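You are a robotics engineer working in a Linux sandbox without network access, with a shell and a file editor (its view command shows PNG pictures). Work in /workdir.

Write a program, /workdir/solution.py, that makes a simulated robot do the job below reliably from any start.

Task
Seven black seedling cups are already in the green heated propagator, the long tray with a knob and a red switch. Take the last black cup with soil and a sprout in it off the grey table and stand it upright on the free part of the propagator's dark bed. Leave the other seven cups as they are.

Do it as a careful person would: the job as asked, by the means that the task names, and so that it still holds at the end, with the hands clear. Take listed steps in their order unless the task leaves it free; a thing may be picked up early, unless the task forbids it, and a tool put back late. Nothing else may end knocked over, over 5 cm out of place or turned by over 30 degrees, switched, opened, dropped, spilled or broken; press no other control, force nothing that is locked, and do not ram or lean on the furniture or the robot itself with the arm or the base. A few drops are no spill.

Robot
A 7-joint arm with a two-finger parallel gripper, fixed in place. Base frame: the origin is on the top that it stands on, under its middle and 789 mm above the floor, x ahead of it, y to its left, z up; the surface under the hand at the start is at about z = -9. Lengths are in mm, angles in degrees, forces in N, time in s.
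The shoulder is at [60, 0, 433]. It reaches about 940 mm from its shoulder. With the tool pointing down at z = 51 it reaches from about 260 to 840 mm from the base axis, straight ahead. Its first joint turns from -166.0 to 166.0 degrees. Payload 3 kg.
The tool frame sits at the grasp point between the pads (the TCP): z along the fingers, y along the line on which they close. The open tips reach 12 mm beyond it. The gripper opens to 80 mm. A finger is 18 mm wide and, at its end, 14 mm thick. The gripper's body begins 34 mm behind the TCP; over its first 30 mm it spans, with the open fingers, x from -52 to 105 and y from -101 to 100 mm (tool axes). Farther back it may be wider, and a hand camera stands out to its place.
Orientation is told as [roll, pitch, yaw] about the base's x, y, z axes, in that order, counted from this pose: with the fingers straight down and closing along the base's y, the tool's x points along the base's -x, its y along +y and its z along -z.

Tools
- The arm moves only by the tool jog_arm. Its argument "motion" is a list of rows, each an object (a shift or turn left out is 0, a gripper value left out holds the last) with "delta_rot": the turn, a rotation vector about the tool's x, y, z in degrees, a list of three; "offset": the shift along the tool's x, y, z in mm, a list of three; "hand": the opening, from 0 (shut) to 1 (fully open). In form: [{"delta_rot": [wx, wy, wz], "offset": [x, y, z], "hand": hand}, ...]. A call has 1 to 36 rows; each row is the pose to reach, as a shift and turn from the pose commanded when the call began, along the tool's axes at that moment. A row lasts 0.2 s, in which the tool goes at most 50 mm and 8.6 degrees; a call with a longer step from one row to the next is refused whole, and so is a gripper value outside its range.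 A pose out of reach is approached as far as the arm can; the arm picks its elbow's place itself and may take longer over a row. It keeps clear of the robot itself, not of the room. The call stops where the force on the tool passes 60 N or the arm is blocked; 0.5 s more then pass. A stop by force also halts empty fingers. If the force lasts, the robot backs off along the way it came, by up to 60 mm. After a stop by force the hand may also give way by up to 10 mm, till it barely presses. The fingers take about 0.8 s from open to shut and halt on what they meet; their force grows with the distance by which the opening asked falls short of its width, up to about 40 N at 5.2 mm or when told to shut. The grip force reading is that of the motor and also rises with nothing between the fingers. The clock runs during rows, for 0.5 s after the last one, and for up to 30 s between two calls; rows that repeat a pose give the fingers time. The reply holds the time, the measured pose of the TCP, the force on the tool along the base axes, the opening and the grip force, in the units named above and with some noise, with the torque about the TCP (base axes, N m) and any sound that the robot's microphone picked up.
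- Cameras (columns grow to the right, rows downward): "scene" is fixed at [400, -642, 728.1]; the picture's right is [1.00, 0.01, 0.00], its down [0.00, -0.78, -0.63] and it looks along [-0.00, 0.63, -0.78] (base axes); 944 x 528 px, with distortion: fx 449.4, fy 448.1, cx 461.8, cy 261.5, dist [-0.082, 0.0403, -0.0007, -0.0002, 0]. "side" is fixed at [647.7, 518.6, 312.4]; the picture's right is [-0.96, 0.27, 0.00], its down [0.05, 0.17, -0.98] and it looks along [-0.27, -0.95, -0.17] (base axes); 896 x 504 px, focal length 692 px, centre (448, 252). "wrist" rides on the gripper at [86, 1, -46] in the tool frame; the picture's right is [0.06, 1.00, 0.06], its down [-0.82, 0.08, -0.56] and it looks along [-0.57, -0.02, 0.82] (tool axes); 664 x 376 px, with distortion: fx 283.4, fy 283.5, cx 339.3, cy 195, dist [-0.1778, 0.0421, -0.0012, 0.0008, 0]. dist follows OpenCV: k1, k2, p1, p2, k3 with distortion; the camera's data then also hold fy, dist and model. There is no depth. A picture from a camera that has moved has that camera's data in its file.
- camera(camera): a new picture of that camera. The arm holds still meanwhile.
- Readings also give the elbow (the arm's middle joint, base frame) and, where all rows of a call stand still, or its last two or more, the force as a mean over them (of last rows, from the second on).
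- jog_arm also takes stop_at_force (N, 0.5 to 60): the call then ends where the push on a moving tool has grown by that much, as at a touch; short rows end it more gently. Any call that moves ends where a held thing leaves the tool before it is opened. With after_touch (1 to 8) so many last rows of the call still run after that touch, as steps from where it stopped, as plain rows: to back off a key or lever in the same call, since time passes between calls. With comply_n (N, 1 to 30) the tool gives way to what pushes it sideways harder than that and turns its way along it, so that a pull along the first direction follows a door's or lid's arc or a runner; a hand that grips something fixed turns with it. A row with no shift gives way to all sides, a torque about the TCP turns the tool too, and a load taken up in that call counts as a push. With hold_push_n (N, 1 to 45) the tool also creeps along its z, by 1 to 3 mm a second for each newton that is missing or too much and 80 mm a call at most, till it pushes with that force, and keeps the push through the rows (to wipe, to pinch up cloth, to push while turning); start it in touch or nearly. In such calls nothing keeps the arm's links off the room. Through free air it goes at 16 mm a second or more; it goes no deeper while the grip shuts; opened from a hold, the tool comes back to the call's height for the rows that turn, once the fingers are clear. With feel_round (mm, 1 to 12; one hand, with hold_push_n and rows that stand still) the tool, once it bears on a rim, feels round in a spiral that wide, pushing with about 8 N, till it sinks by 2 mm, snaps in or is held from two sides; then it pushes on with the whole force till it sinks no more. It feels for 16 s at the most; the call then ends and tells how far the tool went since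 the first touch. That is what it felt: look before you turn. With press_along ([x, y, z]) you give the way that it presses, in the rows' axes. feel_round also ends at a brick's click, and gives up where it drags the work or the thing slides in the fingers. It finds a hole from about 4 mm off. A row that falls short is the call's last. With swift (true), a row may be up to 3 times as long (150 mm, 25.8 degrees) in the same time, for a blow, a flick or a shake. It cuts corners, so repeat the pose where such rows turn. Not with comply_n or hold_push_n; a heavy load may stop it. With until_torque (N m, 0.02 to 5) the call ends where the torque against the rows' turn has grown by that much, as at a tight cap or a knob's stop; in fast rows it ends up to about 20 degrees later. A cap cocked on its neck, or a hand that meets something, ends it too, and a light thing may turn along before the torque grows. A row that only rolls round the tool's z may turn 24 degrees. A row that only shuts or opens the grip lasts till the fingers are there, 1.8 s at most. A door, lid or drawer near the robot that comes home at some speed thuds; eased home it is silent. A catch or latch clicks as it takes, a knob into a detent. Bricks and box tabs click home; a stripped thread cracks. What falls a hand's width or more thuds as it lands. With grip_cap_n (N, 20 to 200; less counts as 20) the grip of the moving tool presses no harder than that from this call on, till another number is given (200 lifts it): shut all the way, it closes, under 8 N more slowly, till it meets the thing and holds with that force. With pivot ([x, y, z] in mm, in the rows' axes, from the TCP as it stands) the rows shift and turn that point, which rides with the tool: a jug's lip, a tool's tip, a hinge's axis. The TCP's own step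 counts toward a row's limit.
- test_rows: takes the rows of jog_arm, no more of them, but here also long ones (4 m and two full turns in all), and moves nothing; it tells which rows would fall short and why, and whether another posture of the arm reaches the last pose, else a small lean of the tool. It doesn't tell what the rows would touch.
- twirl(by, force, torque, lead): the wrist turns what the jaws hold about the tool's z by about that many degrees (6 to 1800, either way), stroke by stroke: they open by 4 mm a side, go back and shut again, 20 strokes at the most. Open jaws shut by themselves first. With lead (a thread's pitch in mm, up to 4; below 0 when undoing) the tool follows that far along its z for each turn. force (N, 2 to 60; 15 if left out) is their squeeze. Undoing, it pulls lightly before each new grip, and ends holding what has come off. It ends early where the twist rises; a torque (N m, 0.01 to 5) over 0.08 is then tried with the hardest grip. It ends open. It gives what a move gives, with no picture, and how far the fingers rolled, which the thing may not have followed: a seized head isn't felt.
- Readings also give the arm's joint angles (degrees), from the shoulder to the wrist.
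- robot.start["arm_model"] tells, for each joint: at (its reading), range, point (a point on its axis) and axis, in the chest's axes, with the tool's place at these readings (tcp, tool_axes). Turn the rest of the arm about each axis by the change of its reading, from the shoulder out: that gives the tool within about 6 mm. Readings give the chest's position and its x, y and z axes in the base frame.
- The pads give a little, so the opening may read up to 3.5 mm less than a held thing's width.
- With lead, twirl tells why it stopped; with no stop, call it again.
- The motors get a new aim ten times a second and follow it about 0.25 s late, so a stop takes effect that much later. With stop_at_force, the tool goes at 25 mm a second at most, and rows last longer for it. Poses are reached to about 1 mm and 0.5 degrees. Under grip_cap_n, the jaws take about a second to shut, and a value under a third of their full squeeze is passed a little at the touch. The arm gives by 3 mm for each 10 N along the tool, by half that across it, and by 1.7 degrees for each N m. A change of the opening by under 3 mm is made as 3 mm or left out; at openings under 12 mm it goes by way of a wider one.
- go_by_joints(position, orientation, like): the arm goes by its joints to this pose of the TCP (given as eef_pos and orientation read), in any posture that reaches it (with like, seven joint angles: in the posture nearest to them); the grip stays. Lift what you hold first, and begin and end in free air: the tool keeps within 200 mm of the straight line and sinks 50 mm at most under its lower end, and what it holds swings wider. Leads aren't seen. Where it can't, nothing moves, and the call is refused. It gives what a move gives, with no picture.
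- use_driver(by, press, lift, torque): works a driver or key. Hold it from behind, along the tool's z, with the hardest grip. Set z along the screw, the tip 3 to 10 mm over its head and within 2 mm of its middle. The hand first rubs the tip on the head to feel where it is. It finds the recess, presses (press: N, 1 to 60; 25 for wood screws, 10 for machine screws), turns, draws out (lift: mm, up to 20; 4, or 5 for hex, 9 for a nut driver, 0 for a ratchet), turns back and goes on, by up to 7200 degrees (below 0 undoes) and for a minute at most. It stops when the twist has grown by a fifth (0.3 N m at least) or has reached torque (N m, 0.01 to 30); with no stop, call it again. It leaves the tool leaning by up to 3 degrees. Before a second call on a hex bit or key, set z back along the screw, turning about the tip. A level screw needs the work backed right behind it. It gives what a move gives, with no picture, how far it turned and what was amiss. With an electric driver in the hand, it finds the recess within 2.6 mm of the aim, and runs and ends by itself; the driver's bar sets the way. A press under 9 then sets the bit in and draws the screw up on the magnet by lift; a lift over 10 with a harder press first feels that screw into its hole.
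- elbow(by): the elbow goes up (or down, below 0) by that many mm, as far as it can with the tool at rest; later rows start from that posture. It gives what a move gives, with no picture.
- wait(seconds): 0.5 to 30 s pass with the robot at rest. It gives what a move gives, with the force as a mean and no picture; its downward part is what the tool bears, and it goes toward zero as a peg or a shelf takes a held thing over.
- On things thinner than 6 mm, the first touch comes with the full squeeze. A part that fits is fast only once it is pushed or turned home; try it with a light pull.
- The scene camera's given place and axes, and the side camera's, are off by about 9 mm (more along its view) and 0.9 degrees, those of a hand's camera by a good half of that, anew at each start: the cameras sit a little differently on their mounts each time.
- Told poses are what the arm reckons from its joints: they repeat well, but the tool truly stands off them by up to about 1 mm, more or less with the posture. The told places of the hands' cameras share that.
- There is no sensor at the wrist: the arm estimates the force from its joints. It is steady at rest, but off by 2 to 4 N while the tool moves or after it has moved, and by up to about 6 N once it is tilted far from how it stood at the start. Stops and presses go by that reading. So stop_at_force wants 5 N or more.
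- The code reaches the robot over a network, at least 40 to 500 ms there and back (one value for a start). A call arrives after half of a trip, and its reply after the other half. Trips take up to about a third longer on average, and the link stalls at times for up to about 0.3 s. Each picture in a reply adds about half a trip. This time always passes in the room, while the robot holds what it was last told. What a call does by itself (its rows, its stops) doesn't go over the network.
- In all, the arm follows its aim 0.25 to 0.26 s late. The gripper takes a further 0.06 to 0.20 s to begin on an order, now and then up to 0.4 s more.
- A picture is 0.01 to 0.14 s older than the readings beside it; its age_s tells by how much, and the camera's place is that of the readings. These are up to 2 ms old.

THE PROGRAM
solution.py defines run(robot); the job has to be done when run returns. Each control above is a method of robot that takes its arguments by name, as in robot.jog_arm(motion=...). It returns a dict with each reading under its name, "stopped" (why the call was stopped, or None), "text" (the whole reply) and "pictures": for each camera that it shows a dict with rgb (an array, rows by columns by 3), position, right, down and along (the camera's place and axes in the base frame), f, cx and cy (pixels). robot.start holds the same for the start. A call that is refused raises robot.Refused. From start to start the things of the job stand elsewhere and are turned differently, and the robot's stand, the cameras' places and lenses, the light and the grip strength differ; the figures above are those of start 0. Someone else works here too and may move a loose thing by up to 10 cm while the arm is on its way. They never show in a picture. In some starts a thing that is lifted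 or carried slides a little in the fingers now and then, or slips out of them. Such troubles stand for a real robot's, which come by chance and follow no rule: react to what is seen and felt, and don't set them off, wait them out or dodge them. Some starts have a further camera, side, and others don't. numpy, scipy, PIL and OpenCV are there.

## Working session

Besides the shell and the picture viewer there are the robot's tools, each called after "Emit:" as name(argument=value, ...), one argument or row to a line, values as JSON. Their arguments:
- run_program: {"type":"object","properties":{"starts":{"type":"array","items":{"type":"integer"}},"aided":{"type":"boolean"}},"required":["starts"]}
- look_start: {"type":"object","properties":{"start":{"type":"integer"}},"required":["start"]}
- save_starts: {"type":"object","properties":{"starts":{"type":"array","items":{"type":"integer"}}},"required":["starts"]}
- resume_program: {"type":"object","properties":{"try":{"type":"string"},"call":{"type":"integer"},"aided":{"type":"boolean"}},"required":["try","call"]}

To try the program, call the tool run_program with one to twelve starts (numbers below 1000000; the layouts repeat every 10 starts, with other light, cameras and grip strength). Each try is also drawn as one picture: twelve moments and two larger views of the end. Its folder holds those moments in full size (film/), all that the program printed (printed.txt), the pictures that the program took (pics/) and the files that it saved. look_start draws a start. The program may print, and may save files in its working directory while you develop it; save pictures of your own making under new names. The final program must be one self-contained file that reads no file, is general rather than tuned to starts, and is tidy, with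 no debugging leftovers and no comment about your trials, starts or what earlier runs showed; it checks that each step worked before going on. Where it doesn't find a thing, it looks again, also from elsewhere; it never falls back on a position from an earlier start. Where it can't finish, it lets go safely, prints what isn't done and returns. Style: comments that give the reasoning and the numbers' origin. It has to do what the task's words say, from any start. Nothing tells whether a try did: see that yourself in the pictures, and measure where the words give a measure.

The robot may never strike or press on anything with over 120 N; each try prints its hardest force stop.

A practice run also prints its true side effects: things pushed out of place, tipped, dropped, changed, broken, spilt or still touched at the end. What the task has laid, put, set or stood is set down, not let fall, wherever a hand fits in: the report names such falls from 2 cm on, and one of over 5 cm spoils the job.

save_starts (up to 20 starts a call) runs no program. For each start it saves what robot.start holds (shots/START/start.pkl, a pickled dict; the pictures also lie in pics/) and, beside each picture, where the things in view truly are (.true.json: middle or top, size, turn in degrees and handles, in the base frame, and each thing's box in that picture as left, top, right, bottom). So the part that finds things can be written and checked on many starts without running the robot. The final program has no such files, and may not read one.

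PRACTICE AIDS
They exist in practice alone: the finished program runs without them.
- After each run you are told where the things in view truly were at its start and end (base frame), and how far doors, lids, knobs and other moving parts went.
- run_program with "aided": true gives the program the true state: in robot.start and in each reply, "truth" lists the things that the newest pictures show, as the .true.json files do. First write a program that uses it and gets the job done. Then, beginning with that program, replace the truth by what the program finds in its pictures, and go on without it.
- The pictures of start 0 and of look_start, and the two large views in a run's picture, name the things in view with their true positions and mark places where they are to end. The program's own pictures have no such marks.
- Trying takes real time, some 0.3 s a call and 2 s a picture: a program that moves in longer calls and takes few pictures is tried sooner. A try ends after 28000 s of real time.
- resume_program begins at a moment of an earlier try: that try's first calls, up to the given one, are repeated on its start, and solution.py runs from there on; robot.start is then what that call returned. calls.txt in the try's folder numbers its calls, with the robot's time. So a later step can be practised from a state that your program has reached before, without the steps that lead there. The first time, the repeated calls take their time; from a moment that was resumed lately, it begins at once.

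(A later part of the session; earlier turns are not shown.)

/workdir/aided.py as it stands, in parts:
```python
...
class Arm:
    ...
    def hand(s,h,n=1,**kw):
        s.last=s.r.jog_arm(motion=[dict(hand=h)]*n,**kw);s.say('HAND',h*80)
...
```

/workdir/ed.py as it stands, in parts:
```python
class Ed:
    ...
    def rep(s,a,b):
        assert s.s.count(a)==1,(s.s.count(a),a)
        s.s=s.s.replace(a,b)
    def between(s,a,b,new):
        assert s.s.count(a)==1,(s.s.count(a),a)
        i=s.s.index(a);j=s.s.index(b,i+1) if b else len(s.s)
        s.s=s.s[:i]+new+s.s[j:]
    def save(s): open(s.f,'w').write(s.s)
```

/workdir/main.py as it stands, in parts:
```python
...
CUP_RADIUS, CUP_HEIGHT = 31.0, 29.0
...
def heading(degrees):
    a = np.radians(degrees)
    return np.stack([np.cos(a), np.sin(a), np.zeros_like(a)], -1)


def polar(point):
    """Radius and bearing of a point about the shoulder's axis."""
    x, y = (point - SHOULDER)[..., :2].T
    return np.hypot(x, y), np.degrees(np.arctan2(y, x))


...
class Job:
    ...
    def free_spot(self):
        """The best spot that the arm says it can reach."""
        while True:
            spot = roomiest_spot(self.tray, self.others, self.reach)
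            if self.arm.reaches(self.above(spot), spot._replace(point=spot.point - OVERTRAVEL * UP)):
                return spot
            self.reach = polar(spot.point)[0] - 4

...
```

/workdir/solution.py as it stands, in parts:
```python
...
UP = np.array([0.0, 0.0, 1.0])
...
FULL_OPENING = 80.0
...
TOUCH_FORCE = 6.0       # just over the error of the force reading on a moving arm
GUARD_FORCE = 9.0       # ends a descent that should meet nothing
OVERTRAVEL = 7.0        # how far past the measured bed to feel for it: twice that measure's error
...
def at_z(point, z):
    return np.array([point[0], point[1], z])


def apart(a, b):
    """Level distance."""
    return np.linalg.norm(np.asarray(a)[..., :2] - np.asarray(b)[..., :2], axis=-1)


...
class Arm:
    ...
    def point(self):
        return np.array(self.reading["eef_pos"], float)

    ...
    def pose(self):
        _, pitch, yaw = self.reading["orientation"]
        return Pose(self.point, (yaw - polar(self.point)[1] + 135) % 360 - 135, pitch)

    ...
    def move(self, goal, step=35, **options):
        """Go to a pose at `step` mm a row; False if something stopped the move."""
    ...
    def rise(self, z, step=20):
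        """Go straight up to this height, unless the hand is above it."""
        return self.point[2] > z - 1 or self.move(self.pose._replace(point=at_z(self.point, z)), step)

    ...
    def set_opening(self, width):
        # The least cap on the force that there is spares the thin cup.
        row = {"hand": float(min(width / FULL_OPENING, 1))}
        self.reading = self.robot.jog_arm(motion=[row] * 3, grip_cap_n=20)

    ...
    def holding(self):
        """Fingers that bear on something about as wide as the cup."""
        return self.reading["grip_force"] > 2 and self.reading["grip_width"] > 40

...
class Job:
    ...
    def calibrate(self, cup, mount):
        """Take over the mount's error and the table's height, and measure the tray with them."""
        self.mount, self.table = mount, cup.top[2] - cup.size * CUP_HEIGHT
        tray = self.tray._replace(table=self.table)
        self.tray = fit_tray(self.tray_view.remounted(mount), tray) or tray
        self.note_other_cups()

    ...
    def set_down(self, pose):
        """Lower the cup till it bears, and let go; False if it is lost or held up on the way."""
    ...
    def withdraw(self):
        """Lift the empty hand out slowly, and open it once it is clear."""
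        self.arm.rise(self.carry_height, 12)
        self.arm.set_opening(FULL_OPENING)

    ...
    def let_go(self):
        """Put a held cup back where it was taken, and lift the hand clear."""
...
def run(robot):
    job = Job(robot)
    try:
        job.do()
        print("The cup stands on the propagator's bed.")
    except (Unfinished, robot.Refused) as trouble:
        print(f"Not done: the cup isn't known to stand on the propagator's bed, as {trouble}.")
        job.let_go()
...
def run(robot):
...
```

```bash
cd /workdir && sed -n 420,1100p main.py
```

```text
def share_in_view(view, tray):
    points = tray.world(square(240, 10)[..., :2], RIM_HEIGHT)
    return np.isfinite(view.at(view.grey, points[tray.depth_in(TRAY_BODY, points) > 0])).mean()


def cups_on_bed(view, tray):
    """Tops of the cups that stand in the tray. Black on dark grey hardly shows; soil does."""
    grid = tray.world(square(180, 1.5)[..., :2], BED_HEIGHT + CUP_HEIGHT - 4)
    soil = np.nan_to_num(np.clip(view.at(view.brown, grid) / SOIL_BROWN[0], 0, 1))
    radius = apart(square(30, 1.5), 0 * UP)
    disc, rim = radius < 25, (radius > 28) & (radius < 31)
    score = cv2.filter2D(soil, -1, disc / disc.sum() - 0.5 * rim / rim.sum())
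    score[tray.depth_in(TRAY_MOUTH, grid) < CUP_RADIUS - 10] = 0
    tops = []
    while score.max() > 0.55:
        top = grid[np.unravel_index(score.argmax(), score.shape)] + 4 * UP
        tops.append(top)
        score[apart(grid, top) < 1.7 * CUP_RADIUS] = 0
    return np.reshape(tops, (-1, 3))


def gap_on_bed(tray, others, points, radius=CUP_RADIUS):
    """The gap from a circle at each of these places to the nearest wall or cup."""
    gaps = [tray.depth_in(TRAY_BED, points)] + [apart(points, other) - CUP_RADIUS for other in others]
    return np.min(gaps, axis=0) - radius


def room_for_hand(tray, others, points, yaw):
    """The least gap left round the opened hand at each of these places."""
    ahead, across = heading(yaw), heading(yaw + 90)
    # A finger, as two circles: it spans 37 to 51 mm out and, leaning, 30 mm in width.
    gaps = [gap_on_bed(tray, others, points + a * ahead + b * across, 11)
            for a in (-7, 7) for b in (-44, 44)]
    # The low edge of the leaning hand's body passes over the rim, but not over the knob.
    knob = tray.world(TRAY_KNOB, 0)
    gaps += [apart(points + 35 * ahead + b * across, knob) - KNOB_RADIUS - 15 for b in range(-90, 91, 30)]
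    return np.min(gaps, axis=0)


def roomiest_spot(tray, others, reach):
    """The hand's pose, up to this radius, that stands the cup with the most room round it."""
    points = tray.world(square(110, 2)[..., :2].reshape(-1, 2), BED_HEIGHT) + (CUP_HEIGHT - GRIP_DEPTH) * UP
    radius, bearing = polar(points)
    # By the links' lengths, fingers that point back by 20 degrees reach 710 mm, and fingers
    # that point away reach 837 mm at 20 degrees and 850 mm at 28. More lean gains little and
    # brings the hand's body within 10 mm of the tray's lips.
    lean = np.interp(radius, [770, 820], [20, 28])
    options = []
    for twist in (0, -15, 15):
        turn = np.where(radius < 680, 0, 180) + twist
        room = np.minimum(gap_on_bed(tray, others, points), room_for_hand(tray, others, points, bearing + turn))
        # Room beyond 15 mm is worth less than an arm that isn't stretched right out.
        score = np.minimum(room, 12 + room / 5) - 0.5 * np.maximum(radius - 830, 0) - 0.05 * abs(twist)
        score[(room < 3) | (radius > reach)] = -np.inf
        best = score.argmax()
        options.append((score[best], Pose(points[best], turn[best], lean[best])))
    score, spot = max(options, key=lambda option: option[0])
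    if not np.isfinite(score):
        raise Unfinished("the bed has no free spot within reach")
    return spot


# ---------------------------------------------------------------- the arm

class Arm:
    def __init__(self, robot):
        self.robot, self.reading = robot, robot.start
        picture = robot.start["pictures"].get("wrist") or robot.camera(camera="wrist")["pictures"]["wrist"]
        view = View(picture)
        # The hand camera's place, line of sight and pixel rays in tool axes.
        self.eye = (view.position - self.point) @ self.axes
        self.gaze = view.axes[2] @ self.axes
        self.sight = view.rays(view.pixels()) @ self.axes

    @property
    def point(self):
        return np.array(self.reading["eef_pos"], float)

    @property
    def axes(self):
        return Rotation.from_euler("xyz", self.reading["orientation"], degrees=True).as_matrix() @ TOOL_DOWN

    @property
    def pose(self):
        _, pitch, yaw = self.reading["orientation"]
        return Pose(self.point, (yaw - polar(self.point)[1] + 135) % 360 - 135, pitch)

    def rows(self, poses):
        point, axes = self.point, self.axes
        rows, last = [], np.zeros(3)
        for pose in poses:
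            turn = Rotation.from_matrix(axes.T @ tool_axes(pose)).as_rotvec(degrees=True)
            if np.linalg.norm(turn - last) > 180:       # past half a circle, go on the same way round
                turn *= 1 - 360 / np.linalg.norm(turn)
            rows.append({"offset": ((pose.point - point) @ axes).tolist(), "delta_rot": turn.tolist()})
            last = turn
        return rows

    def reaches(self, *goals):
        poses = [p for a, b in zip((self.pose,) + goals, goals) for p in path(a, b, 150, 40)]
        try:
            return "every row is in reach" in self.robot.test_rows(motion=self.rows(poses))["text"]
        except self.robot.Refused:
            return False

    def move(self, goal, step=35, **options):
        """Go to a pose at `step` mm a row; False if something stopped the move."""
        poses = path(self.pose, goal, step)
        for first in range(0, len(poses), 24):      # 24 rows turn by less than half a circle
            self.reading = self.robot.jog_arm(motion=self.rows(poses[first:first + 24]), **options)
            if self.reading["stopped"]:
                return False
        return True

    def travel(self, goal):
        """Move the empty hand through free air: rise first and, on a long way, sink last."""
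        here = self.pose
        height = max(here.point[2], goal.point[2])
        ends = (here, goal) if apart(here.point, goal.point) > 300 else (here,)
        for leg in [p._replace(point=at_z(p.point, height)) for p in ends if p.point[2] < height - 40] + [goal]:
            if not self.move(leg):
                raise Unfinished("the arm was stopped on its way: " + self.reading["stopped"])

    def rise(self, z, step=20):
        """Go straight up to this height, unless the hand is above it."""
        return self.point[2] > z - 1 or self.move(self.pose._replace(point=at_z(self.point, z)), step)

    def tidy_posture(self):
        """Bring the elbow back over the line to the hand, where all joints have room."""
        joints = self.reading["joint angles"]
        if abs(joints[2]) > 35 or abs(joints[4]) > 70:
            like = [float(polar(self.point)[1]), 20, 0, joints[3], 0, joints[5], -float(self.pose.turn)]
            try:
                self.reading = self.robot.go_by_joints(position=self.reading["eef_pos"],
                                                       orientation=self.reading["orientation"], like=like)
            except self.robot.Refused:
                self.reading = self.robot.elbow(by=150)

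    def set_opening(self, width):
        # The least cap on the force that there is spares the thin cup.
        row = {"hand": float(min(width / FULL_OPENING, 1))}
        self.reading = self.robot.jog_arm(motion=[row] * 3, grip_cap_n=20)

    def grip(self, width):
        """Close lightly on a thing this wide; False, with open jaws, if it isn't between them."""
        self.set_opening(width + 4)         # so that the jaws meet it slowly
        self.set_opening(width - SQUEEZE)
        if self.reading["grip_force"] < 6:
            self.set_opening(width - SQUEEZE - 3)       # the jaws' least step
        if self.holding() and abs(self.reading["grip_width"] - width) < 8:
            return True
        self.set_opening(FULL_OPENING)
        return False

    def holding(self):
        """Fingers that bear on something about as wide as the cup."""
        return self.reading["grip_force"] > 2 and self.reading["grip_width"] > 40

    def aimed(self, target, distance, turn, lean):
        """The pose that has the target in the middle of the picture, at this distance."""
        axes = tool_axes(Pose(target, turn, lean))
        point = target - axes @ (self.eye + distance * self.gaze)
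        return Pose(point, turn + polar(target)[1] - polar(point)[1], lean)

    def look(self):
        """A picture by the hand camera, with the fingers and what they hold masked."""
        view = View(self.robot.camera(camera="wrist")["pictures"]["wrist"])
        # Seen against the tool's y-z plane, the fingers end at z = 19; 8 mm allow for the mount.
        on_plane = self.eye - self.sight * self.eye[0] / np.minimum(self.sight[..., :1], -1e-3)
        hidden = (on_plane[..., 2] < 27) & (np.abs(on_plane[..., 1]) > 0.45 * self.reading["grip_width"] - 8)
        if self.holding():      # a ball of 44 mm holds the cup even if it has slid
            middle = -8 * UP @ self.axes - self.eye
            hidden |= np.linalg.norm(np.cross(self.sight, middle), axis=2) < 44 * np.linalg.norm(self.sight, axis=2)
        view.usable = ~hidden
        return view


# ---------------------------------------------------------------- the job

class Job:
    def __init__(self, robot):
        self.robot, self.arm = robot, Arm(robot)
        self.table = TABLE_GUESS
        self.mount = np.zeros(6)    # the hand camera's error
        self.reach = 848.0          # the farthest spot to consider
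        self.tray = None
        self.tray_view = None       # the last picture of the whole tray, as its camera told it
        self.others_local = None    # the cups that were in the tray, in its axes
        self.grasp = None           # the pose in which the cup was taken
        self.blocked = []           # grasps on the way to which the hand met something

    @property
    def carry_height(self):
        """The held cup's foot clears the tall things by 8 mm."""
        return self.table + TALL + 8 + CUP_HEIGHT - GRIP_DEPTH

    @property
    def others(self):
        return self.tray.world(self.others_local, BED_HEIGHT + CUP_HEIGHT)

    def above(self, pose):
        return pose._replace(point=at_z(pose.point, self.carry_height))

    def look(self):
        return self.arm.look().remounted(self.mount)

    def search(self, at_hand=()):
        """Yield lists of views: those at hand, the fixed cameras, then a sweep of the hand."""
        def fixed():
            return [View(self.robot.camera(camera=name)["pictures"][name])
                    for name in self.robot.start["pictures"] if name != "wrist"]

        yield list(at_hand)
        yield fixed()
        bearings = np.arange(-120, 121, 40) * (1 if polar(self.arm.point)[1] < 0 else -1)
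        for lean, sweep in ((35, bearings), (5, bearings[::-1])):    # looking down, then outward
            for bearing in sweep:
                self.arm.travel(Pose(from_polar(430, bearing, LOOK_HEIGHT), 0, lean))
                self.arm.tidy_posture()
                yield [self.look()]
            yield fixed()       # the arm hides other things by now

    # -- the tray

    def look_at_tray(self, place):
        """Picture the whole tray, which is expected near this place; True if it is there."""
        tray = self.tray
        for _ in range(3):
            # The tray fits the picture best along its width. Staying short of its middle
            # keeps the hand from the wall and the lamp.
            radius, bearing = polar(place)
            turn = (tray.yaw - bearing + 90) % 180 if tray else 90
            self.arm.travel(Pose(from_polar(np.clip(radius - 80, 430, 740), bearing, LOOK_HEIGHT), turn, 20))
            self.arm.tidy_posture()
            told = self.arm.look()
            view = told.remounted(self.mount)
            tray = fit_tray(view, match_tray(view, place, self.table))
            if tray is None:
                return False
            if share_in_view(view, tray) > 0.9:
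                self.tray, self.tray_view = tray, told
                return True
            place = tray.middle
        return False

    def find_tray(self):
        for views in self.search(map(View, self.robot.start["pictures"].values())):
            patches = [patch for view in views for patch in green_patches(view, self.table)]
            for _, place in sorted(patches, key=lambda patch: -patch[0])[:3]:
                if self.look_at_tray(place):
                    return
        raise Unfinished("the propagator wasn't found")

    def bed_surveys(self):
        """Yield the cups in the tray as last pictured, then as seen anew from either side."""
        for shift in (0, 50, -50):
            if not shift or self.look_at_tray(self.tray.middle + shift * heading(self.tray.yaw + 90)):
                yield cups_on_bed(self.tray_view.remounted(self.mount), self.tray)

    def note_other_cups(self):
        for tops in self.bed_surveys():
            if len(tops) == CUPS_IN_TRAY:
                self.others_local = self.tray.local(tops)
                return
        raise Unfinished("the seven cups in the propagator don't all show")

    def cup_in_tray(self):
        """The top of an eighth cup that shows its round of soil in the tray, or None."""
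        if not self.look_at_tray(self.tray.middle):
            self.find_tray()
        for tops in self.bed_surveys():
            new = [top for top in tops if apart(top, self.others).min() > CUP_RADIUS]
            print("end", len(tops), np.round(new))
            if len(new) == 1:
                return new[0]
        return None

    def free_spot(self):
        """The best spot that the arm says it can reach."""
        while True:
            spot = roomiest_spot(self.tray, self.others, self.reach)
            if self.arm.reaches(self.above(spot), spot._replace(point=spot.point - OVERTRAVEL * UP)):
                return spot
            self.reach = polar(spot.point)[0] - 4

    # -- the cup

    def loose_cups(self, view, ground):
        """Soil cups in a view that stand at this height over the table, but for the seven."""
        def possible(top):
            if ground:
                return gap_on_bed(self.tray, self.others, top) > -15
            return self.tray.depth_in(TRAY_BODY, top) < -15

        return [(match, top) for match, top in soil_cups(view, self.table + ground) if possible(top)]

    def viewpoints(self, top):
        """Two high poses side by side, then low ones from one side, above and the other side.

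        Turning the hand between them is what parts the mount's error from the cup's place.
        Where the cup is near the robot they stay farther out, so that the arm doesn't fold up.
        """
        radius, bearing = polar(top)
        # The high views aim 80 mm past the cup, or the fingers would hide what stands behind it.
        poses = [self.arm.aimed(top + 80 * heading(bearing) + side * heading(bearing + 90), 420, 0,
                                np.interp(radius, [300, 700], [38, 5])) for side in (-80, 80)]
        poses += [self.arm.aimed(top, 230, turn, lean) for turn, lean in ((-75, 5), (0, 38), (75, 5))]
        for pose in poses:
            radius, bearing = polar(pose.point)
            yield pose._replace(point=from_polar(np.clip(radius, 350, 740), bearing,
                                                 max(pose.point[2], self.carry_height)))

    def measure_cup(self, top, ground=0.0):
        """Triangulate the cup near a place: the cup and the obstacles round it, or None."""
        for _ in range(3):      # anew, if it is moved in between
            views, tops = [], []
            for pose in self.viewpoints(top):
                self.arm.travel(pose)
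                view = self.arm.look()
                # Someone may have moved it by 10 cm, and a fixed camera errs by up to 6 cm.
                seen = min((t for _, t in self.loose_cups(view, ground) if apart(t, top) < 170),
                           key=lambda t: apart(t, top), default=None)
                if not views:
                    if seen is None:
                        return None
                    self.arm.tidy_posture()
                # The mount and the table's height explain up to 25 mm between two views.
                moved = seen is None or apart(seen, top) > (25 if views else 45)
                top = top if seen is None else seen
                if moved:
                    break
                views.append(view)
                tops.append(seen)
            else:
                fit = triangulate(views, tops)
                if fit and abs(fit[0].top[2] - top[2]) < 25:
                    cup, mount = fit
                    if not self.mount.any():
                        self.calibrate(cup, mount)
                    pair = [view.remounted(mount) for view in views[:2]]
                    return cup, obstacles(pair, cup.top, self.table + ground)
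        return None

    def calibrate(self, cup, mount):
        """Take over the mount's error and the table's height, and measure the tray with them."""
        self.mount, self.table = mount, cup.top[2] - cup.size * CUP_HEIGHT
        tray = self.tray._replace(table=self.table)
        self.tray = fit_tray(self.tray_view.remounted(mount), tray) or tray
        self.note_other_cups()

    def find_cup(self):
        for views in self.search():
            sightings = [sighting for view in views for sighting in self.loose_cups(view, 0)]
            tried = []
            for _, top in sorted(sightings, key=lambda sighting: -sighting[0]):
                if 200 < polar(top)[0] < 850 and all(apart(top, other) > 80 for other in tried):
                    tried.append(top)
                    found = self.measure_cup(top)
                    if found:
                        return found
        raise Unfinished("no upright cup with soil was found on the table")

    def choose_grasp(self, cup, things, spot):
        """The turn of the hand that keeps it clear of the things and gets it to the spot."""
        things = np.concatenate([things, box_points(*STAND_PLATE)])

        def cost(grasp):
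            met = sum(np.cos(np.radians(grasp.turn - other.turn)) ** 4 for other in self.blocked
                      if apart(other.point, grasp.point) < 20)
            return crowding(grasp, things) + 300 * met + abs(grasp.turn) / 10

        grasps = [Pose(cup.top - GRIP_DEPTH * UP, turn, spot.lean) for turn in range(-90, 196, 15)]
        if self.tray.depth_in(TRAY_MOUTH, cup.top) > 0:
            grasps = [g for g in grasps
                      if room_for_hand(self.tray, self.others, g.point, polar(g.point)[1] + g.turn) > 0]
        for grasp in sorted(grasps, key=cost):
            if self.arm.reaches(self.above(grasp), grasp, self.above(grasp), self.above(spot), spot):
                return grasp
        raise Unfinished("the hand can't get at the cup")

    def take(self, cup, grasp):
        """Grip the cup; False if it isn't where it was measured or something is in the way."""
        arm = self.arm
        arm.travel(self.above(grasp))
        # A last look from 55 mm over the grasp, where most of the rim still shows.
        if arm.move(grasp._replace(point=grasp.point + 55 * UP), 5, stop_at_force=GUARD_FORCE):
            cup = centred_cup(self.look(), cup)
            if cup is None:
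                return False
            if arm.move(grasp._replace(point=cup.top - GRIP_DEPTH * UP), 4, stop_at_force=GUARD_FORCE):
                self.grasp = arm.pose
                return arm.grip(2 * CUP_RADIUS * cup.size)
        self.blocked.append(grasp)
        return False

    def set_down(self, pose):
        """Lower the cup till it bears, and let go; False if it is lost or held up on the way."""
        arm = self.arm
        # The cup can hang up to 18 mm lower than it was gripped before it leaves the pads.
        if not (arm.move(self.above(pose))
                and arm.move(pose._replace(point=pose.point + 22 * UP), 5, stop_at_force=GUARD_FORCE)):
            return False
        touched = np.inf
        for _ in range(4):
            free = arm.move(pose._replace(point=pose.point - OVERTRAVEL * UP), 1.2, stop_at_force=TOUCH_FORCE)
            if not arm.holding():
                return False
            # An early touch is believed when it comes twice at the same height.
            if free or arm.point[2] < pose.point[2] + 2.5 or arm.point[2] > touched - 1.5:
                print("down", free, round(arm.point[2] - pose.point[2], 1), round(polar(pose.point)[0]), self.tray.local(pose.point).round())
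                arm.set_opening(arm.reading["grip_width"] + 15)
                return True
            touched = arm.point[2]
        return False

    def deliver(self, spot):
        """Carry the cup to the bed and stand it there, unless it slips out before that."""
        arm = self.arm
        for _ in range(4):
            # From 60 mm short of the spot, the tray's end wall shows past the held cup.
            radius, bearing = polar(spot.point)
            halt = spot._replace(point=from_polar(radius - 60, bearing, self.carry_height))
            if arm.rise(self.carry_height) and arm.holding() and arm.move(halt) and arm.holding():
                view = self.look()
                tray = (fit_tray(view, self.tray, scale=False)
                        or fit_tray(view, match_tray(view, self.tray.middle, self.table), scale=False))
                if tray is None:
                    raise Unfinished("the propagator isn't where it was")
                self.tray = tray
                spot = self.free_spot()._replace(lean=spot.lean)
                if self.set_down(spot):
                    return
            if not arm.holding():
                print("LOST", arm.reading["stopped"])
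                return
        raise Unfinished("something is in the way to the bed")

    def withdraw(self):
        """Lift the empty hand out slowly, and open it once it is clear."""
        self.arm.rise(self.carry_height, 12)
        self.arm.set_opening(FULL_OPENING)

    def do(self):
        self.arm.set_opening(FULL_OPENING)
        self.find_tray()
        self.note_other_cups()
        found = None
        for _ in range(6):
            cup, things = found or self.find_cup()
            spot = self.free_spot()
            grasp = self.choose_grasp(cup, things, spot)
            print("cup", np.round(cup.top - 14.5 * UP, 1), round(cup.size, 3), grasp.turn, round(crowding(grasp, things)))
            if self.take(cup, grasp):
                print(self.arm.reading["grip_width"], self.arm.reading["grip_force"], np.round(self.arm.reading["joint angles"]))
                self.deliver(spot)
            self.withdraw()
            # Whether it was set down, missed or lost, the cup is now near the hand.
            near, ground = self.arm.point, 0.0
            top = self.cup_in_tray() if self.tray.depth_in(TRAY_BODY, near) > -60 else None
            if top is not None:
                # Clear of walls and cups, it has nothing to lean on: soil up means upright.
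                if gap_on_bed(self.tray, self.others, top) > 1:
                    return
                near, ground = top, BED_HEIGHT
            found = self.measure_cup(at_z(near, self.table + ground + CUP_HEIGHT), ground)
        raise Unfinished("the cup couldn't be brought to the bed")

    def let_go(self):
        """Put a held cup back where it was taken, and lift the hand clear."""
        if self.arm.holding() and self.grasp and self.arm.rise(self.carry_height):
            self.set_down(self.grasp)
        if self.arm.holding():      # it bears on something, so it has no way to fall
            self.arm.set_opening(FULL_OPENING)
        self.withdraw()


def run(robot):
    job = Job(robot)
    try:
        job.do()
        print("The cup stands on the propagator's bed.")
    except (Unfinished, robot.Refused) as trouble:
        print(f"Not done: the cup isn't known to stand on the propagator's bed, as {trouble}.")
        job.let_go()
```

```bash
cd /workdir && cat shift_harness.py; echo ------; cat drop_harness.py; echo -----; cat ed.py; ls runs | tail -20
```

```text
_run = run
def run(robot):
    global centred_cup
    c = [t for t in robot.start["truth"] if t["name"].startswith("dark sprout")][0]
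    st = {"top": np.r_[c["centre"][:2], c["foot_top_z"][1]].astype(float), "look": 0, "take": 0, "centred": 0}
    plan = dict(min(PLANS.items(), key=lambda kv: apart(kv[0], st["top"]))[1])
    robot.start["pictures"].pop("side", None)
    def event(kind):
        st[kind] += 1
        if (kind, st[kind]) not in plan:
            return
        dx, dy, turn = plan[kind, st[kind]]
        a = Arm(robot); a.reading = robot.wait(seconds=0.5); here = a.pose
        g = Pose(st["top"] - 6 * UP, turn, 20); d = np.array([dx, dy, 0.]); up = lambda p, z: p._replace(point=p.point + z * UP)
        h = g._replace(point=g.point + d)
        a.rise(170); a.move(up(g, 150)); a.move(g, 15); a.grip(62); a.move(up(g, 15), 10); a.move(up(h, 15), 15)
        a.move(up(h, -2), 2, stop_at_force=6); a.set_opening(80); a.rise(170)
        a.move(here._replace(point=at_z(here.point, max(170, here.point[2])))); a.move(here)
        st["top"] += d
        print("SHIFT", kind, st[kind], st["top"])
    _look, _take, _centred = Arm.look, Job.take, centred_cup
    def look(self):
        event("look"); return _look(self)
    def take(self, *a):
        event("take"); r = _take(self, *a); print("take", r, self.arm.reading["stopped"] and "stopped", self.arm.point.round()); return r
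    def centred(*a):
        r = _centred(*a)
        if r: event("centred")
        return r
    Arm.look, Job.take, centred_cup = look, take, centred
    _run(robot)
------


_run = run
def run(robot):
    plan = list(PLAN)
    class Wrap:
        pending = False
        def __getattr__(self, name):
            return getattr(robot, name)
        def camera(self, camera):
            r = robot.camera(camera=camera)
            if self.pending:
                for t in (r.get("truth") or {}).get("things", []) if isinstance(r.get("truth"), dict) else (r.get("truth") or []):
                    if t["name"].startswith("dark sprout"):
                        print("  TRUE", {k: v for k, v in t.items() if k in ("centre", "size", "foot_top_z", "tilt", "up")})
                        self.pending = False
            return r
        def jog_arm(self, motion, **kw):
            last = getattr(self, "last", None) if "last" in self.__dict__ else None
            if plan and last and last["grip_force"] > 2 and 40 < last["grip_width"] < 66 and "offset" in motion[-1]:
                axes = Rotation.from_euler("xyz", last["orientation"], degrees=True).as_matrix() @ TOOL_DOWN
                d = axes @ motion[-1]["offset"]
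                kind = "carry" if np.hypot(*d[:2]) > 90 else "lift" if d[2] > 50 else "down" if d[2] < -50 else ""
                if kind == plan[0][0]:
                    k = max(int(plan.pop(0)[1] * len(motion)), 1)
                    motion = motion[:k] + [dict(m, hand=0.84) for m in (motion + [motion[-1]] * 3)[k:k + 3]]
                    kw = {}
                    self.last = dict(robot.jog_arm(motion=motion, **kw), stopped="harness drop " + kind)
                    self.pending = True
                    return self.last
            self.last = robot.jog_arm(motion=motion, **kw)
            return self.last
    _run(Wrap())
-----
class Ed:
    def __init__(s,f='main.py'): s.f=f;s.s=open(f).read()
    def rep(s,a,b):
        assert s.s.count(a)==1,(s.s.count(a),a)
        s.s=s.s.replace(a,b)
    def between(s,a,b,new):
        assert s.s.count(a)==1,(s.s.count(a),a)
        i=s.s.index(a);j=s.s.index(b,i+1) if b else len(s.s)
        s.s=s.s[:i]+new+s.s[j:]
    def save(s): open(s.f,'w').write(s.s)
012_start114
012_start115
012_start116
012_start119
012_start21
013_start120
013_start121
013_start125
013_start127
014_start120
014_start125
014_start131
014_start136
014_start137
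014_start138
015_start120
016_start120
017_start139
017_start145
017_start147
```

```bash
cd /workdir && cat > e20.py <<'EOF'
from ed import Ed
e=Ed()
e.rep("""                    if not self.mount.any():
                        self.calibrate(cup, mount)
""","""                    if not ground:
                        self.calibrate(cup, mount)
""")
e.rep("""        # A last look from 55 mm over the grasp, where most of the rim still shows.
        if arm.move(grasp._replace(point=grasp.point + 55 * UP), 5, stop_at_force=GUARD_FORCE):
""","""        # The cup may have been moved meanwhile: a last look, with the tips 1 cm over its rim.
        if arm.move(grasp._replace(point=grasp.point + 32 * UP), 5, stop_at_force=GUARD_FORCE):
""")
e.rep("if apart(other.point, grasp.point) < 20)","if apart(other.point, grasp.point) < 5)")
e.between("    def let_go(self):","\n\ndef run(robot)",'''    def let_go(self):
        """Put a held cup back where it was taken, or else straight down, and lift the hand."""
        arm = self.arm
        if self.grasp and arm.holding() and not (arm.rise(self.carry_height) and self.set_down(self.grasp)):
            below = at_z(arm.point, self.grasp.point[2] - OVERTRAVEL)
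            if arm.holding():
                arm.move(arm.pose._replace(point=below), 3, stop_at_force=TOUCH_FORCE)
            arm.set_opening(FULL_OPENING)
        self.withdraw()
''')
e.rep("""    if np.median(np.abs(fit.fun)) > 1.0 or np.hypot(*fit.x) > 3:
""","""    print("centred", len(edge), np.median(np.abs(fit.fun)).round(2), fit.x.round(2))
    if np.median(np.abs(fit.fun)) > 1.0 or np.hypot(*fit.x) > 3:
""")
e.rep("""    if worst > 1.0 or abs(x[3] - 1) > 0.12""","""    print("tri", round(worst, 2), np.abs(x[4:] / spread).max().round(1))
    if worst > 1.0 or abs(x[3] - 1) > 0.12""")
e.save()
EOF
python3 e20.py && grep -n "^PLANS" solution.py; cat runs/017_start147/printed.txt | head -30
```

```text
904:PLANS={(477,36):{("look",2):(-50,-60,0),("look",4):(-15,-10,0),("take",1):(-60,-50,0),("centred",1):(-40,-35,0)},
SHIFT look 5 [241. 362.  25.]
cup [237.8 361.    1.2] 1.005 0 0
SHIFT take 1 [259. 314.  25.]
take False None [237. 362.  65.]
cup [260.  316.    9.5] 0.998 0 8
take False None [260. 317.  73.]
cup [259.8 316.1   9.5] 0.995 15 4
take False None [260. 316.  73.]
cup [259.8 316.    8.9] 0.999 15 4
take False None [260. 316.  73.]
cup [260.  316.1   9.4] 0.997 15 2
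take False None [260. 316.  74.]
cup [259.8 316.2   9.3] 1.003 15 3
take False None [260. 316.  73.]
Not done: the cup isn't known to stand on the propagator's bed, as the cup couldn't be brought to the bed.
```

```bash
cd /workdir && sed -n 904,910p solution.py > /tmp/pl.txt; cat /tmp/pl.txt; cat runs/017_start139/printed.txt; cat runs/017_start145/printed.txt
```

```text
PLANS={(477,36):{("look",2):(-50,-60,0),("look",4):(-15,-10,0),("take",1):(-60,-50,0),("centred",1):(-40,-35,0)},
 (236,357):{("look",5):(5,5,0),("take",1):(18,-48,0),("centred",1):(-22,10,0)},
 (393,223):{("take",1):(-10,65,90),("take",2):(6,0,90),("centred",1):(16,10,90)}}


_run = run
def run(robot):
SHIFT look 2 [427. -24.  23.]
SHIFT look 4 [412. -34.  23.]
cup [413.5 -33.8   7.7] 1.015 0 0
SHIFT take 1 [352. -84.  23.]
take False None [414. -34.  71.]
cup [353.8 -83.5   7.6] 1.004 0 0
SHIFT centred 1 [ 312. -119.   23.]
take False None [355. -84.  16.]
Not done: the cup isn't known to stand on the propagator's bed, as no upright cup with soil was found on the table.
cup [393.4 222.4  12. ] 0.996 0 0
SHIFT take 1 [383. 288.  27.]
take False None [393. 223.  75.]
cup [384.2 287.7  11.2] 0.988 -60 0
SHIFT take 2 [389. 288.  27.]
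take False None [385. 287.  74.]
cup [389.4 287.9  11.9] 0.994 -60 1
SHIFT centred 1 [405. 298.  27.]
take False stopped [389. 290.  40.]
cup [404.6 298.   11.2] 0.989 195 1
take True None [405. 299.  19.]
58.8 16.5 [ -10.   57.   35.  126. -156.   18.  -75.]
down False -1.7 832 [ 96. -24.]
end 8 [[749. 465.  49.]]
The cup stands on the propagator's bed.
```

```bash
cd /workdir && (cat main.py; cat <<'EOF'
PLANS={(477,36):{("look",6):(-6,4,0),("take",2):(-60,-50,0)},
 (236,357):{("look",5):(5,5,0),("take",1):(18,-48,0)},
 (393,223):{("centred",1):(16,10,90)}}
EOF
cat shift_harness.py) > solution.py
```

```text
(no output)
```

Emit:
run_program(
  starts=[139,147,145],
  aided=true,
)

```text
start 139: the program ran to its end; ended at 92 s after 52 calls; force stops 0; side effects: none; picture: runs/018_start139/film.png
truly, at the start (base frame, mm): dark sprout seedling cup middle [477.0, 36.0, 8.0], turned -155.0 degrees; propagator bed top [831.0, 481.0, 16.0], turned -134.0 degrees; seed packet middle [534.0, 129.0, -3.0], its own corners [[550.0, 191.0, -5.0], [474.0, 153.0, -4.0], [519.0, 69.0, -1.0], [596.0, 98.0, -1.0]], 100% lying open; damp paper round middle [602.0, -227.0, -2.0], its own corners [[601.0, -190.0, -2.0], [564.0, -228.0, -2.0], [603.0, -265.0, -2.0], [640.0, -227.0, -2.0]], 100% lying open; petri dish middle [602.0, -227.0, 1.0], turned -134.0 degrees; lettuce drawer middle [798.0, -176.0, 87.0], slid to 0.0 (shut 0.0, open 83.0); pen pot middle [717.0, -262.0, 39.0], turned -175.0 degrees; radish drawer middle [865.0, -106.0, 87.0], slid to 0.0 (shut 0.0, open 83.0); basil drawer middle [798.0, -176.0, 22.0], slid to 0.0 (shut 0.0, open 83.0); sprouts plant label middle [487.0, -297.0, -6.0], turned -136.0 degrees; seed chest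 middle [868.0, -109.0, 62.0], turned -134.0 degrees; kale plant label middle [502.0, -320.0, -6.0], turned -135.0 degrees; leek drawer middle [865.0, -106.0, 22.0], slid to 0.0 (shut 0.0, open 83.0); damp paper towel middle [282.0, -146.0, -6.0], its own corners [[277.0, -68.0, -6.0], [200.0, -169.0, -5.0], [283.0, -228.0, -5.0], [362.0, -124.0, -6.0]], 100% lying open; leek plant label middle [517.0, -343.0, -6.0], turned -134.0 degrees; cabbage drawer middle [933.0, -35.0, 87.0], slid to 0.0 (shut 0.0, open 83.0)
truly, at the end (base frame, mm): dark sprout seedling cup middle [762.0, 428.0, 30.0], turned 51.0 degrees; propagator bed top [831.0, 481.0, 16.0], turned -134.0 degrees; thermostat dial middle [684.0, 345.0, 51.0], turned to 0.0 degrees (shut 0.0, open 270.0); propagator switch middle [638.0, 389.0, 47.0], turned to -12.0 degrees (shut -12.0, open 12.0); heated propagator middle [803.0, 453.0, 21.0], turned -134.0 degrees; seedling cup middle [853.0, 425.0, 30.0], turned -134.0 degrees; seedling cup middle [838.0, 488.0, 30.0], turned -134.0 degrees; seedling cup middle [819.0, 548.0, 30.0], turned -134.0 degrees; seedling cup middle [898.0, 472.0, 30.0], turned -134.0 degrees; seedling cup middle [883.0, 535.0, 30.0], turned -134.0 degrees; desk fan vanes middle [969.0, 145.0, 184.0], turned to 0.0 degrees (shut 0.0, open 180.0); seedling cup middle [864.0, 595.0, 30.0], turned -134.0 degrees; seedling cup middle [943.0, 519.0, 30.0], turned -134.0 degrees; seed packet middle [534.0, 129.0, -3.0], its own corners [[550.0, 191.0, -5.0], [474.0, 153.0, -4.0], [519.0, 69.0, -1.0], [596.0, 98.0, -1.0]], 100% lying open
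truly, parts that move: lettuce drawer slides from 0 (shut) to 83 (open) mm: 0 at the start, 0 to 0 on the way, 0 at the end; radish drawer slides from 0 (shut) to 83 (open) mm: 0 at the start, 0 to 0 on the way, 0 at the end; basil drawer slides from 0 (shut) to 83 (open) mm: 0 at the start, 0 to 0 on the way, 0 at the end; leek drawer slides from 0 (shut) to 83 (open) mm: 0 at the start, 0 to 0 on the way, 0 at the end; cabbage drawer slides from 0 (shut) to 83 (open) mm: 0 at the start, 0 to 0 on the way, 0 at the end; propagator switch turns from -12 (shut) to 12 (open) degrees: -12 at the start, -12 to -12 on the way, -12 at the end; thermostat dial turns from 0 (shut) to 270 (open) degrees: 0 at the start, 0 to 0 on the way, 0 at the end; desk fan vanes turns from 0 (shut) to 180 (open) degrees: 0 at the start, 0 to 0 on the way, 0 at the end
SHIFT look 6 [471.  40.  23.]
tri 0.44 2.6
cup [473.6  37.4  15.1] 0.994 0 7
centred 34 0.26 [ 0.29 -2.26]
take True None [474.  36.  23.]
57.8 10.1 [  1.  43.   3. 125.  -4.  40.   3.]
down False -0.7 821 [ 86. -12.]
end 8 [[763. 425.  51.]]
The cup stands on the propagator's bed.

start 147: the program ran to its end; ended at 136 s after 80 calls; force stops 0; side effects: none; picture: runs/018_start147/film.png
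truly, at the start (base frame, mm): dark sprout seedling cup middle [236.0, 357.0, 10.0], turned -60.0 degrees; propagator bed top [512.0, -345.0, 18.0], turned 133.0 degrees; jar lid middle [438.0, 31.0, 90.0], turned 121.0 degrees; pea seed jar middle [438.0, 31.0, 45.0], turned 121.0 degrees; propagator switch middle [432.0, -147.0, 49.0], turned to -12.0 degrees (shut -12.0, open 12.0); pen pot middle [298.0, 208.0, 43.0], turned 126.0 degrees; thermostat dial middle [386.0, -190.0, 53.0], turned to 0.0 degrees (shut 0.0, open 270.0)
truly, at the end (base frame, mm): dark sprout seedling cup middle [467.0, -262.0, 32.0], turned -157.0 degrees; propagator bed top [512.0, -345.0, 18.0], turned 133.0 degrees; thermostat dial middle [386.0, -190.0, 53.0], turned to 0.0 degrees (shut 0.0, open 270.0); propagator switch middle [432.0, -147.0, 49.0], turned to -12.0 degrees (shut -12.0, open 12.0); seedling cup middle [455.0, -364.0, 32.0], turned 133.0 degrees; heated propagator middle [485.0, -316.0, 23.0], turned 133.0 degrees; seedling cup middle [519.0, -352.0, 32.0], turned 133.0 degrees; seedling cup middle [499.0, -412.0, 32.0], turned 133.0 degrees; seedling cup middle [580.0, -337.0, 32.0], turned 133.0 degrees; desk fan vanes middle [168.0, -461.0, 186.0], turned to 0.0 degrees (shut 0.0, open 180.0); seedling cup middle [563.0, -400.0, 32.0], turned 133.0 degrees; seedling cup middle [543.0, -460.0, 32.0], turned 133.0 degrees; seedling cup middle [624.0, -385.0, 32.0], turned 133.0 degrees; jar lid middle [438.0, 31.0, 90.0], turned 121.0 degrees; pea seed jar middle [438.0, 31.0, 45.0], turned 121.0 degrees; desk fan speed dial middle [171.0, -452.0, 43.0], turned to 0.0 degrees (shut 0.0, open 120.0)
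truly, parts that move: propagator switch turns from -12 (shut) to 12 (open) degrees: -12 at the start, -12 to -12 on the way, -12 at the end; thermostat dial turns from 0 (shut) to 270 (open) degrees: 0 at the start, 0 to 0 on the way, 0 at the end; desk fan vanes turns from 0 (shut) to 180 (open) degrees: 0 at the start, 0 to 0 on the way, 0 at the end; propagator pointer turns from -125 (shut) to 125 (open) degrees: 0 at the start, 0 to 0 on the way, 0 at the end; desk fan speed dial turns from 0 (shut) to 120 (open) degrees: 0 at the start, 0 to 0 on the way, 0 at the end
SHIFT look 5 [241. 362.  25.]
tri 0.77 3.8
cup [237.7 361.5   1.4] 0.999 0 0
SHIFT take 1 [259. 314.  25.]
take False None [238. 362.  42.]
tri 0.5 2.9
cup [261.1 316.3   8.9] 0.997 0 3
centred 38 0.12 [0.03 0.28]
take True None [261. 316.  18.]
58.3 17.0 [ 32.  43.  18. 136. -37.  28.  26.]
down False -0.0 483 [ 94. -22.]
end 8 [[ 467. -260.   46.]]
The cup stands on the propagator's bed.

start 145: the program ran to its end; ended at 144 s after 73 calls; force stops 0; side effects: none; picture: runs/018_start145/film.png
truly, at the start (base frame, mm): dark sprout seedling cup middle [393.0, 223.0, 13.0], turned 12.0 degrees; propagator bed top [832.0, 522.0, 20.0], turned -132.0 degrees; lettuce drawer middle [761.0, -82.0, 92.0], slid to 0.0 (shut 0.0, open 83.0); damp paper round middle [625.0, -194.0, 3.0], its own corners [[623.0, -156.0, 3.0], [587.0, -196.0, 3.0], [627.0, -231.0, 3.0], [663.0, -192.0, 3.0]], 100% lying open; petri dish middle [625.0, -194.0, 5.0], turned -132.0 degrees; basil drawer middle [761.0, -82.0, 27.0], slid to 0.0 (shut 0.0, open 83.0); sprouts plant label middle [512.0, -267.0, -1.0], turned -134.0 degrees; tweezer arm middle [390.0, -209.0, 3.0], turned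 to -0.0 degrees (shut 0.0, open 8.0); seed packet middle [546.0, 160.0, 2.0], its own corners [[560.0, 223.0, 0.0], [485.0, 183.0, 0.0], [533.0, 100.0, 4.0], [609.0, 132.0, 4.0]], 100% lying open; kale plant label middle [528.0, -289.0, -1.0], turned -133.0 degrees; radish drawer middle [848.0, -38.0, 92.0], slid to 0.0 (shut 0.0, open 83.0); tweezers middle [380.0, -218.0, 3.0], turned 93.0 degrees; lab beaker middle [737.0, 130.0, 46.0], turned 89.0 degrees; leek plant label middle [544.0, -312.0, -1.0], turned -132.0 degrees; seed chest middle [850.0, -41.0, 67.0], turned -153.0 degrees; damp paper towel middle [302.0, -123.0, -1.0], its own corners [[296.0, -44.0, -1.0], [221.0, -148.0, -1.0], [306.0, -204.0, -1.0], [382.0, -98.0, -1.0]], 100% lying open
truly, at the end (base frame, mm): dark sprout seedling cup middle [749.0, 466.0, 35.0], turned -168.0 degrees; propagator bed top [832.0, 522.0, 20.0], turned -132.0 degrees; thermostat dial middle [689.0, 381.0, 55.0], turned to 0.0 degrees (shut 0.0, open 270.0); propagator switch middle [642.0, 423.0, 52.0], turned to -12.0 degrees (shut -12.0, open 12.0); heated propagator middle [805.0, 492.0, 25.0], turned -132.0 degrees; seedling cup middle [856.0, 466.0, 35.0], turned -132.0 degrees; seedling cup middle [839.0, 529.0, 35.0], turned -132.0 degrees; seedling cup middle [818.0, 588.0, 35.0], turned -132.0 degrees; jar lid middle [580.0, 697.0, 92.0], turned -95.0 degrees; seedling cup middle [900.0, 515.0, 35.0], turned -132.0 degrees; desk fan vanes middle [980.0, 190.0, 189.0], turned to 0.0 degrees (shut 0.0, open 180.0); seedling cup middle [882.0, 577.0, 35.0], turned -132.0 degrees; lab beaker middle [737.0, 130.0, 46.0], turned 89.0 degrees; seedling cup middle [861.0, 636.0, 35.0], turned -132.0 degrees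; bean seed jar middle [580.0, 697.0, 47.0], turned -95.0 degrees; seedling cup middle [943.0, 563.0, 35.0], turned -132.0 degrees
truly, parts that move: lettuce drawer slides from 0 (shut) to 83 (open) mm: 0 at the start, 0 to 0 on the way, 0 at the end; basil drawer slides from 0 (shut) to 83 (open) mm: 0 at the start, 0 to 0 on the way, 0 at the end; tweezer arm turns from 0 (shut) to 8 (open) degrees: -0 at the start, -0 to -0 on the way, -0 at the end; radish drawer slides from 0 (shut) to 83 (open) mm: 0 at the start, 0 to 0 on the way, 0 at the end; thermostat dial turns from 0 (shut) to 270 (open) degrees: 0 at the start, 0 to 0 on the way, 0 at the end; propagator switch turns from -12 (shut) to 12 (open) degrees: -12 at the start, -12 to -12 on the way, -12 at the end; desk fan vanes turns from 0 (shut) to 180 (open) degrees: 0 at the start, 0 to 0 on the way, 0 at the end; propagator pointer turns from -125 (shut) to 125 (open) degrees: 0 at the start, 0 to 0 on the way, 0 at the end
tri 0.44 2.0
cup [393.5 222.1  11.6] 0.999 0 0
centred 54 0.2 [-1.3   0.26]
SHIFT centred 1 [409. 233.  27.]
take False None [391. 221.  20.]
tri 0.67 1.8
cup [409.2 232.5  11.6] 0.993 0 0
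centred 54 0.09 [-0.76 -0.01]
take True None [408. 232.  20.]
58.9 16.5 [ 17.  45.  14. 124. -18.  41.  12.]
down False 0.2 832 [ 96. -24.]
end 8 [[748. 466.  48.]]
The cup stands on the propagator's bed.
```

```bash
cd /workdir && cat > tray_harness.py <<'EOF'

_run = run
def run(robot):
    global gap_on_bed
    st = {"deliver": 0, "check": 0, "fake": False}
    rng = np.random.default_rng(int(robot.start["pictures"]["scene"]["rgb"].sum()))
    _deliver, _cit, _gap = Job.deliver, Job.cup_in_tray, gap_on_bed
    def deliver(self, spot):
        st["deliver"] += 1
        if st["deliver"] == 1:
            true = self.tray
            b = polar(true.middle)[1]
            d = 95 * heading(b + 180 + rng.uniform(-80, 80) if polar(true.middle)[0] > 700 else rng.uniform(0, 360))
            self.tray = true._replace(x=true.x + d[0], y=true.y + d[1], yaw=true.yaw + rng.uniform(-15, 15))
            print("TRAY belief", np.round(self.tray), "true", np.round(true))
            spot = self.free_spot()._replace(lean=spot.lean)
        _deliver(self, spot)
        print("TRAY after", np.round(self.tray))
    def cit(self):
        r = _cit(self); st["check"] += 1; st["fake"] = st["check"] == 1 and r is not None
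        return r
    def gap(tray, others, points, radius=CUP_RADIUS):
        if st["fake"]:
            st["fake"] = False
            return -1
        return _gap(tray, others, points, radius)
    Job.deliver, Job.cup_in_tray, gap_on_bed = deliver, cit, gap
    _run(robot)
EOF
cat main.py tray_harness.py > solution.py
```

```text
(no output)
```

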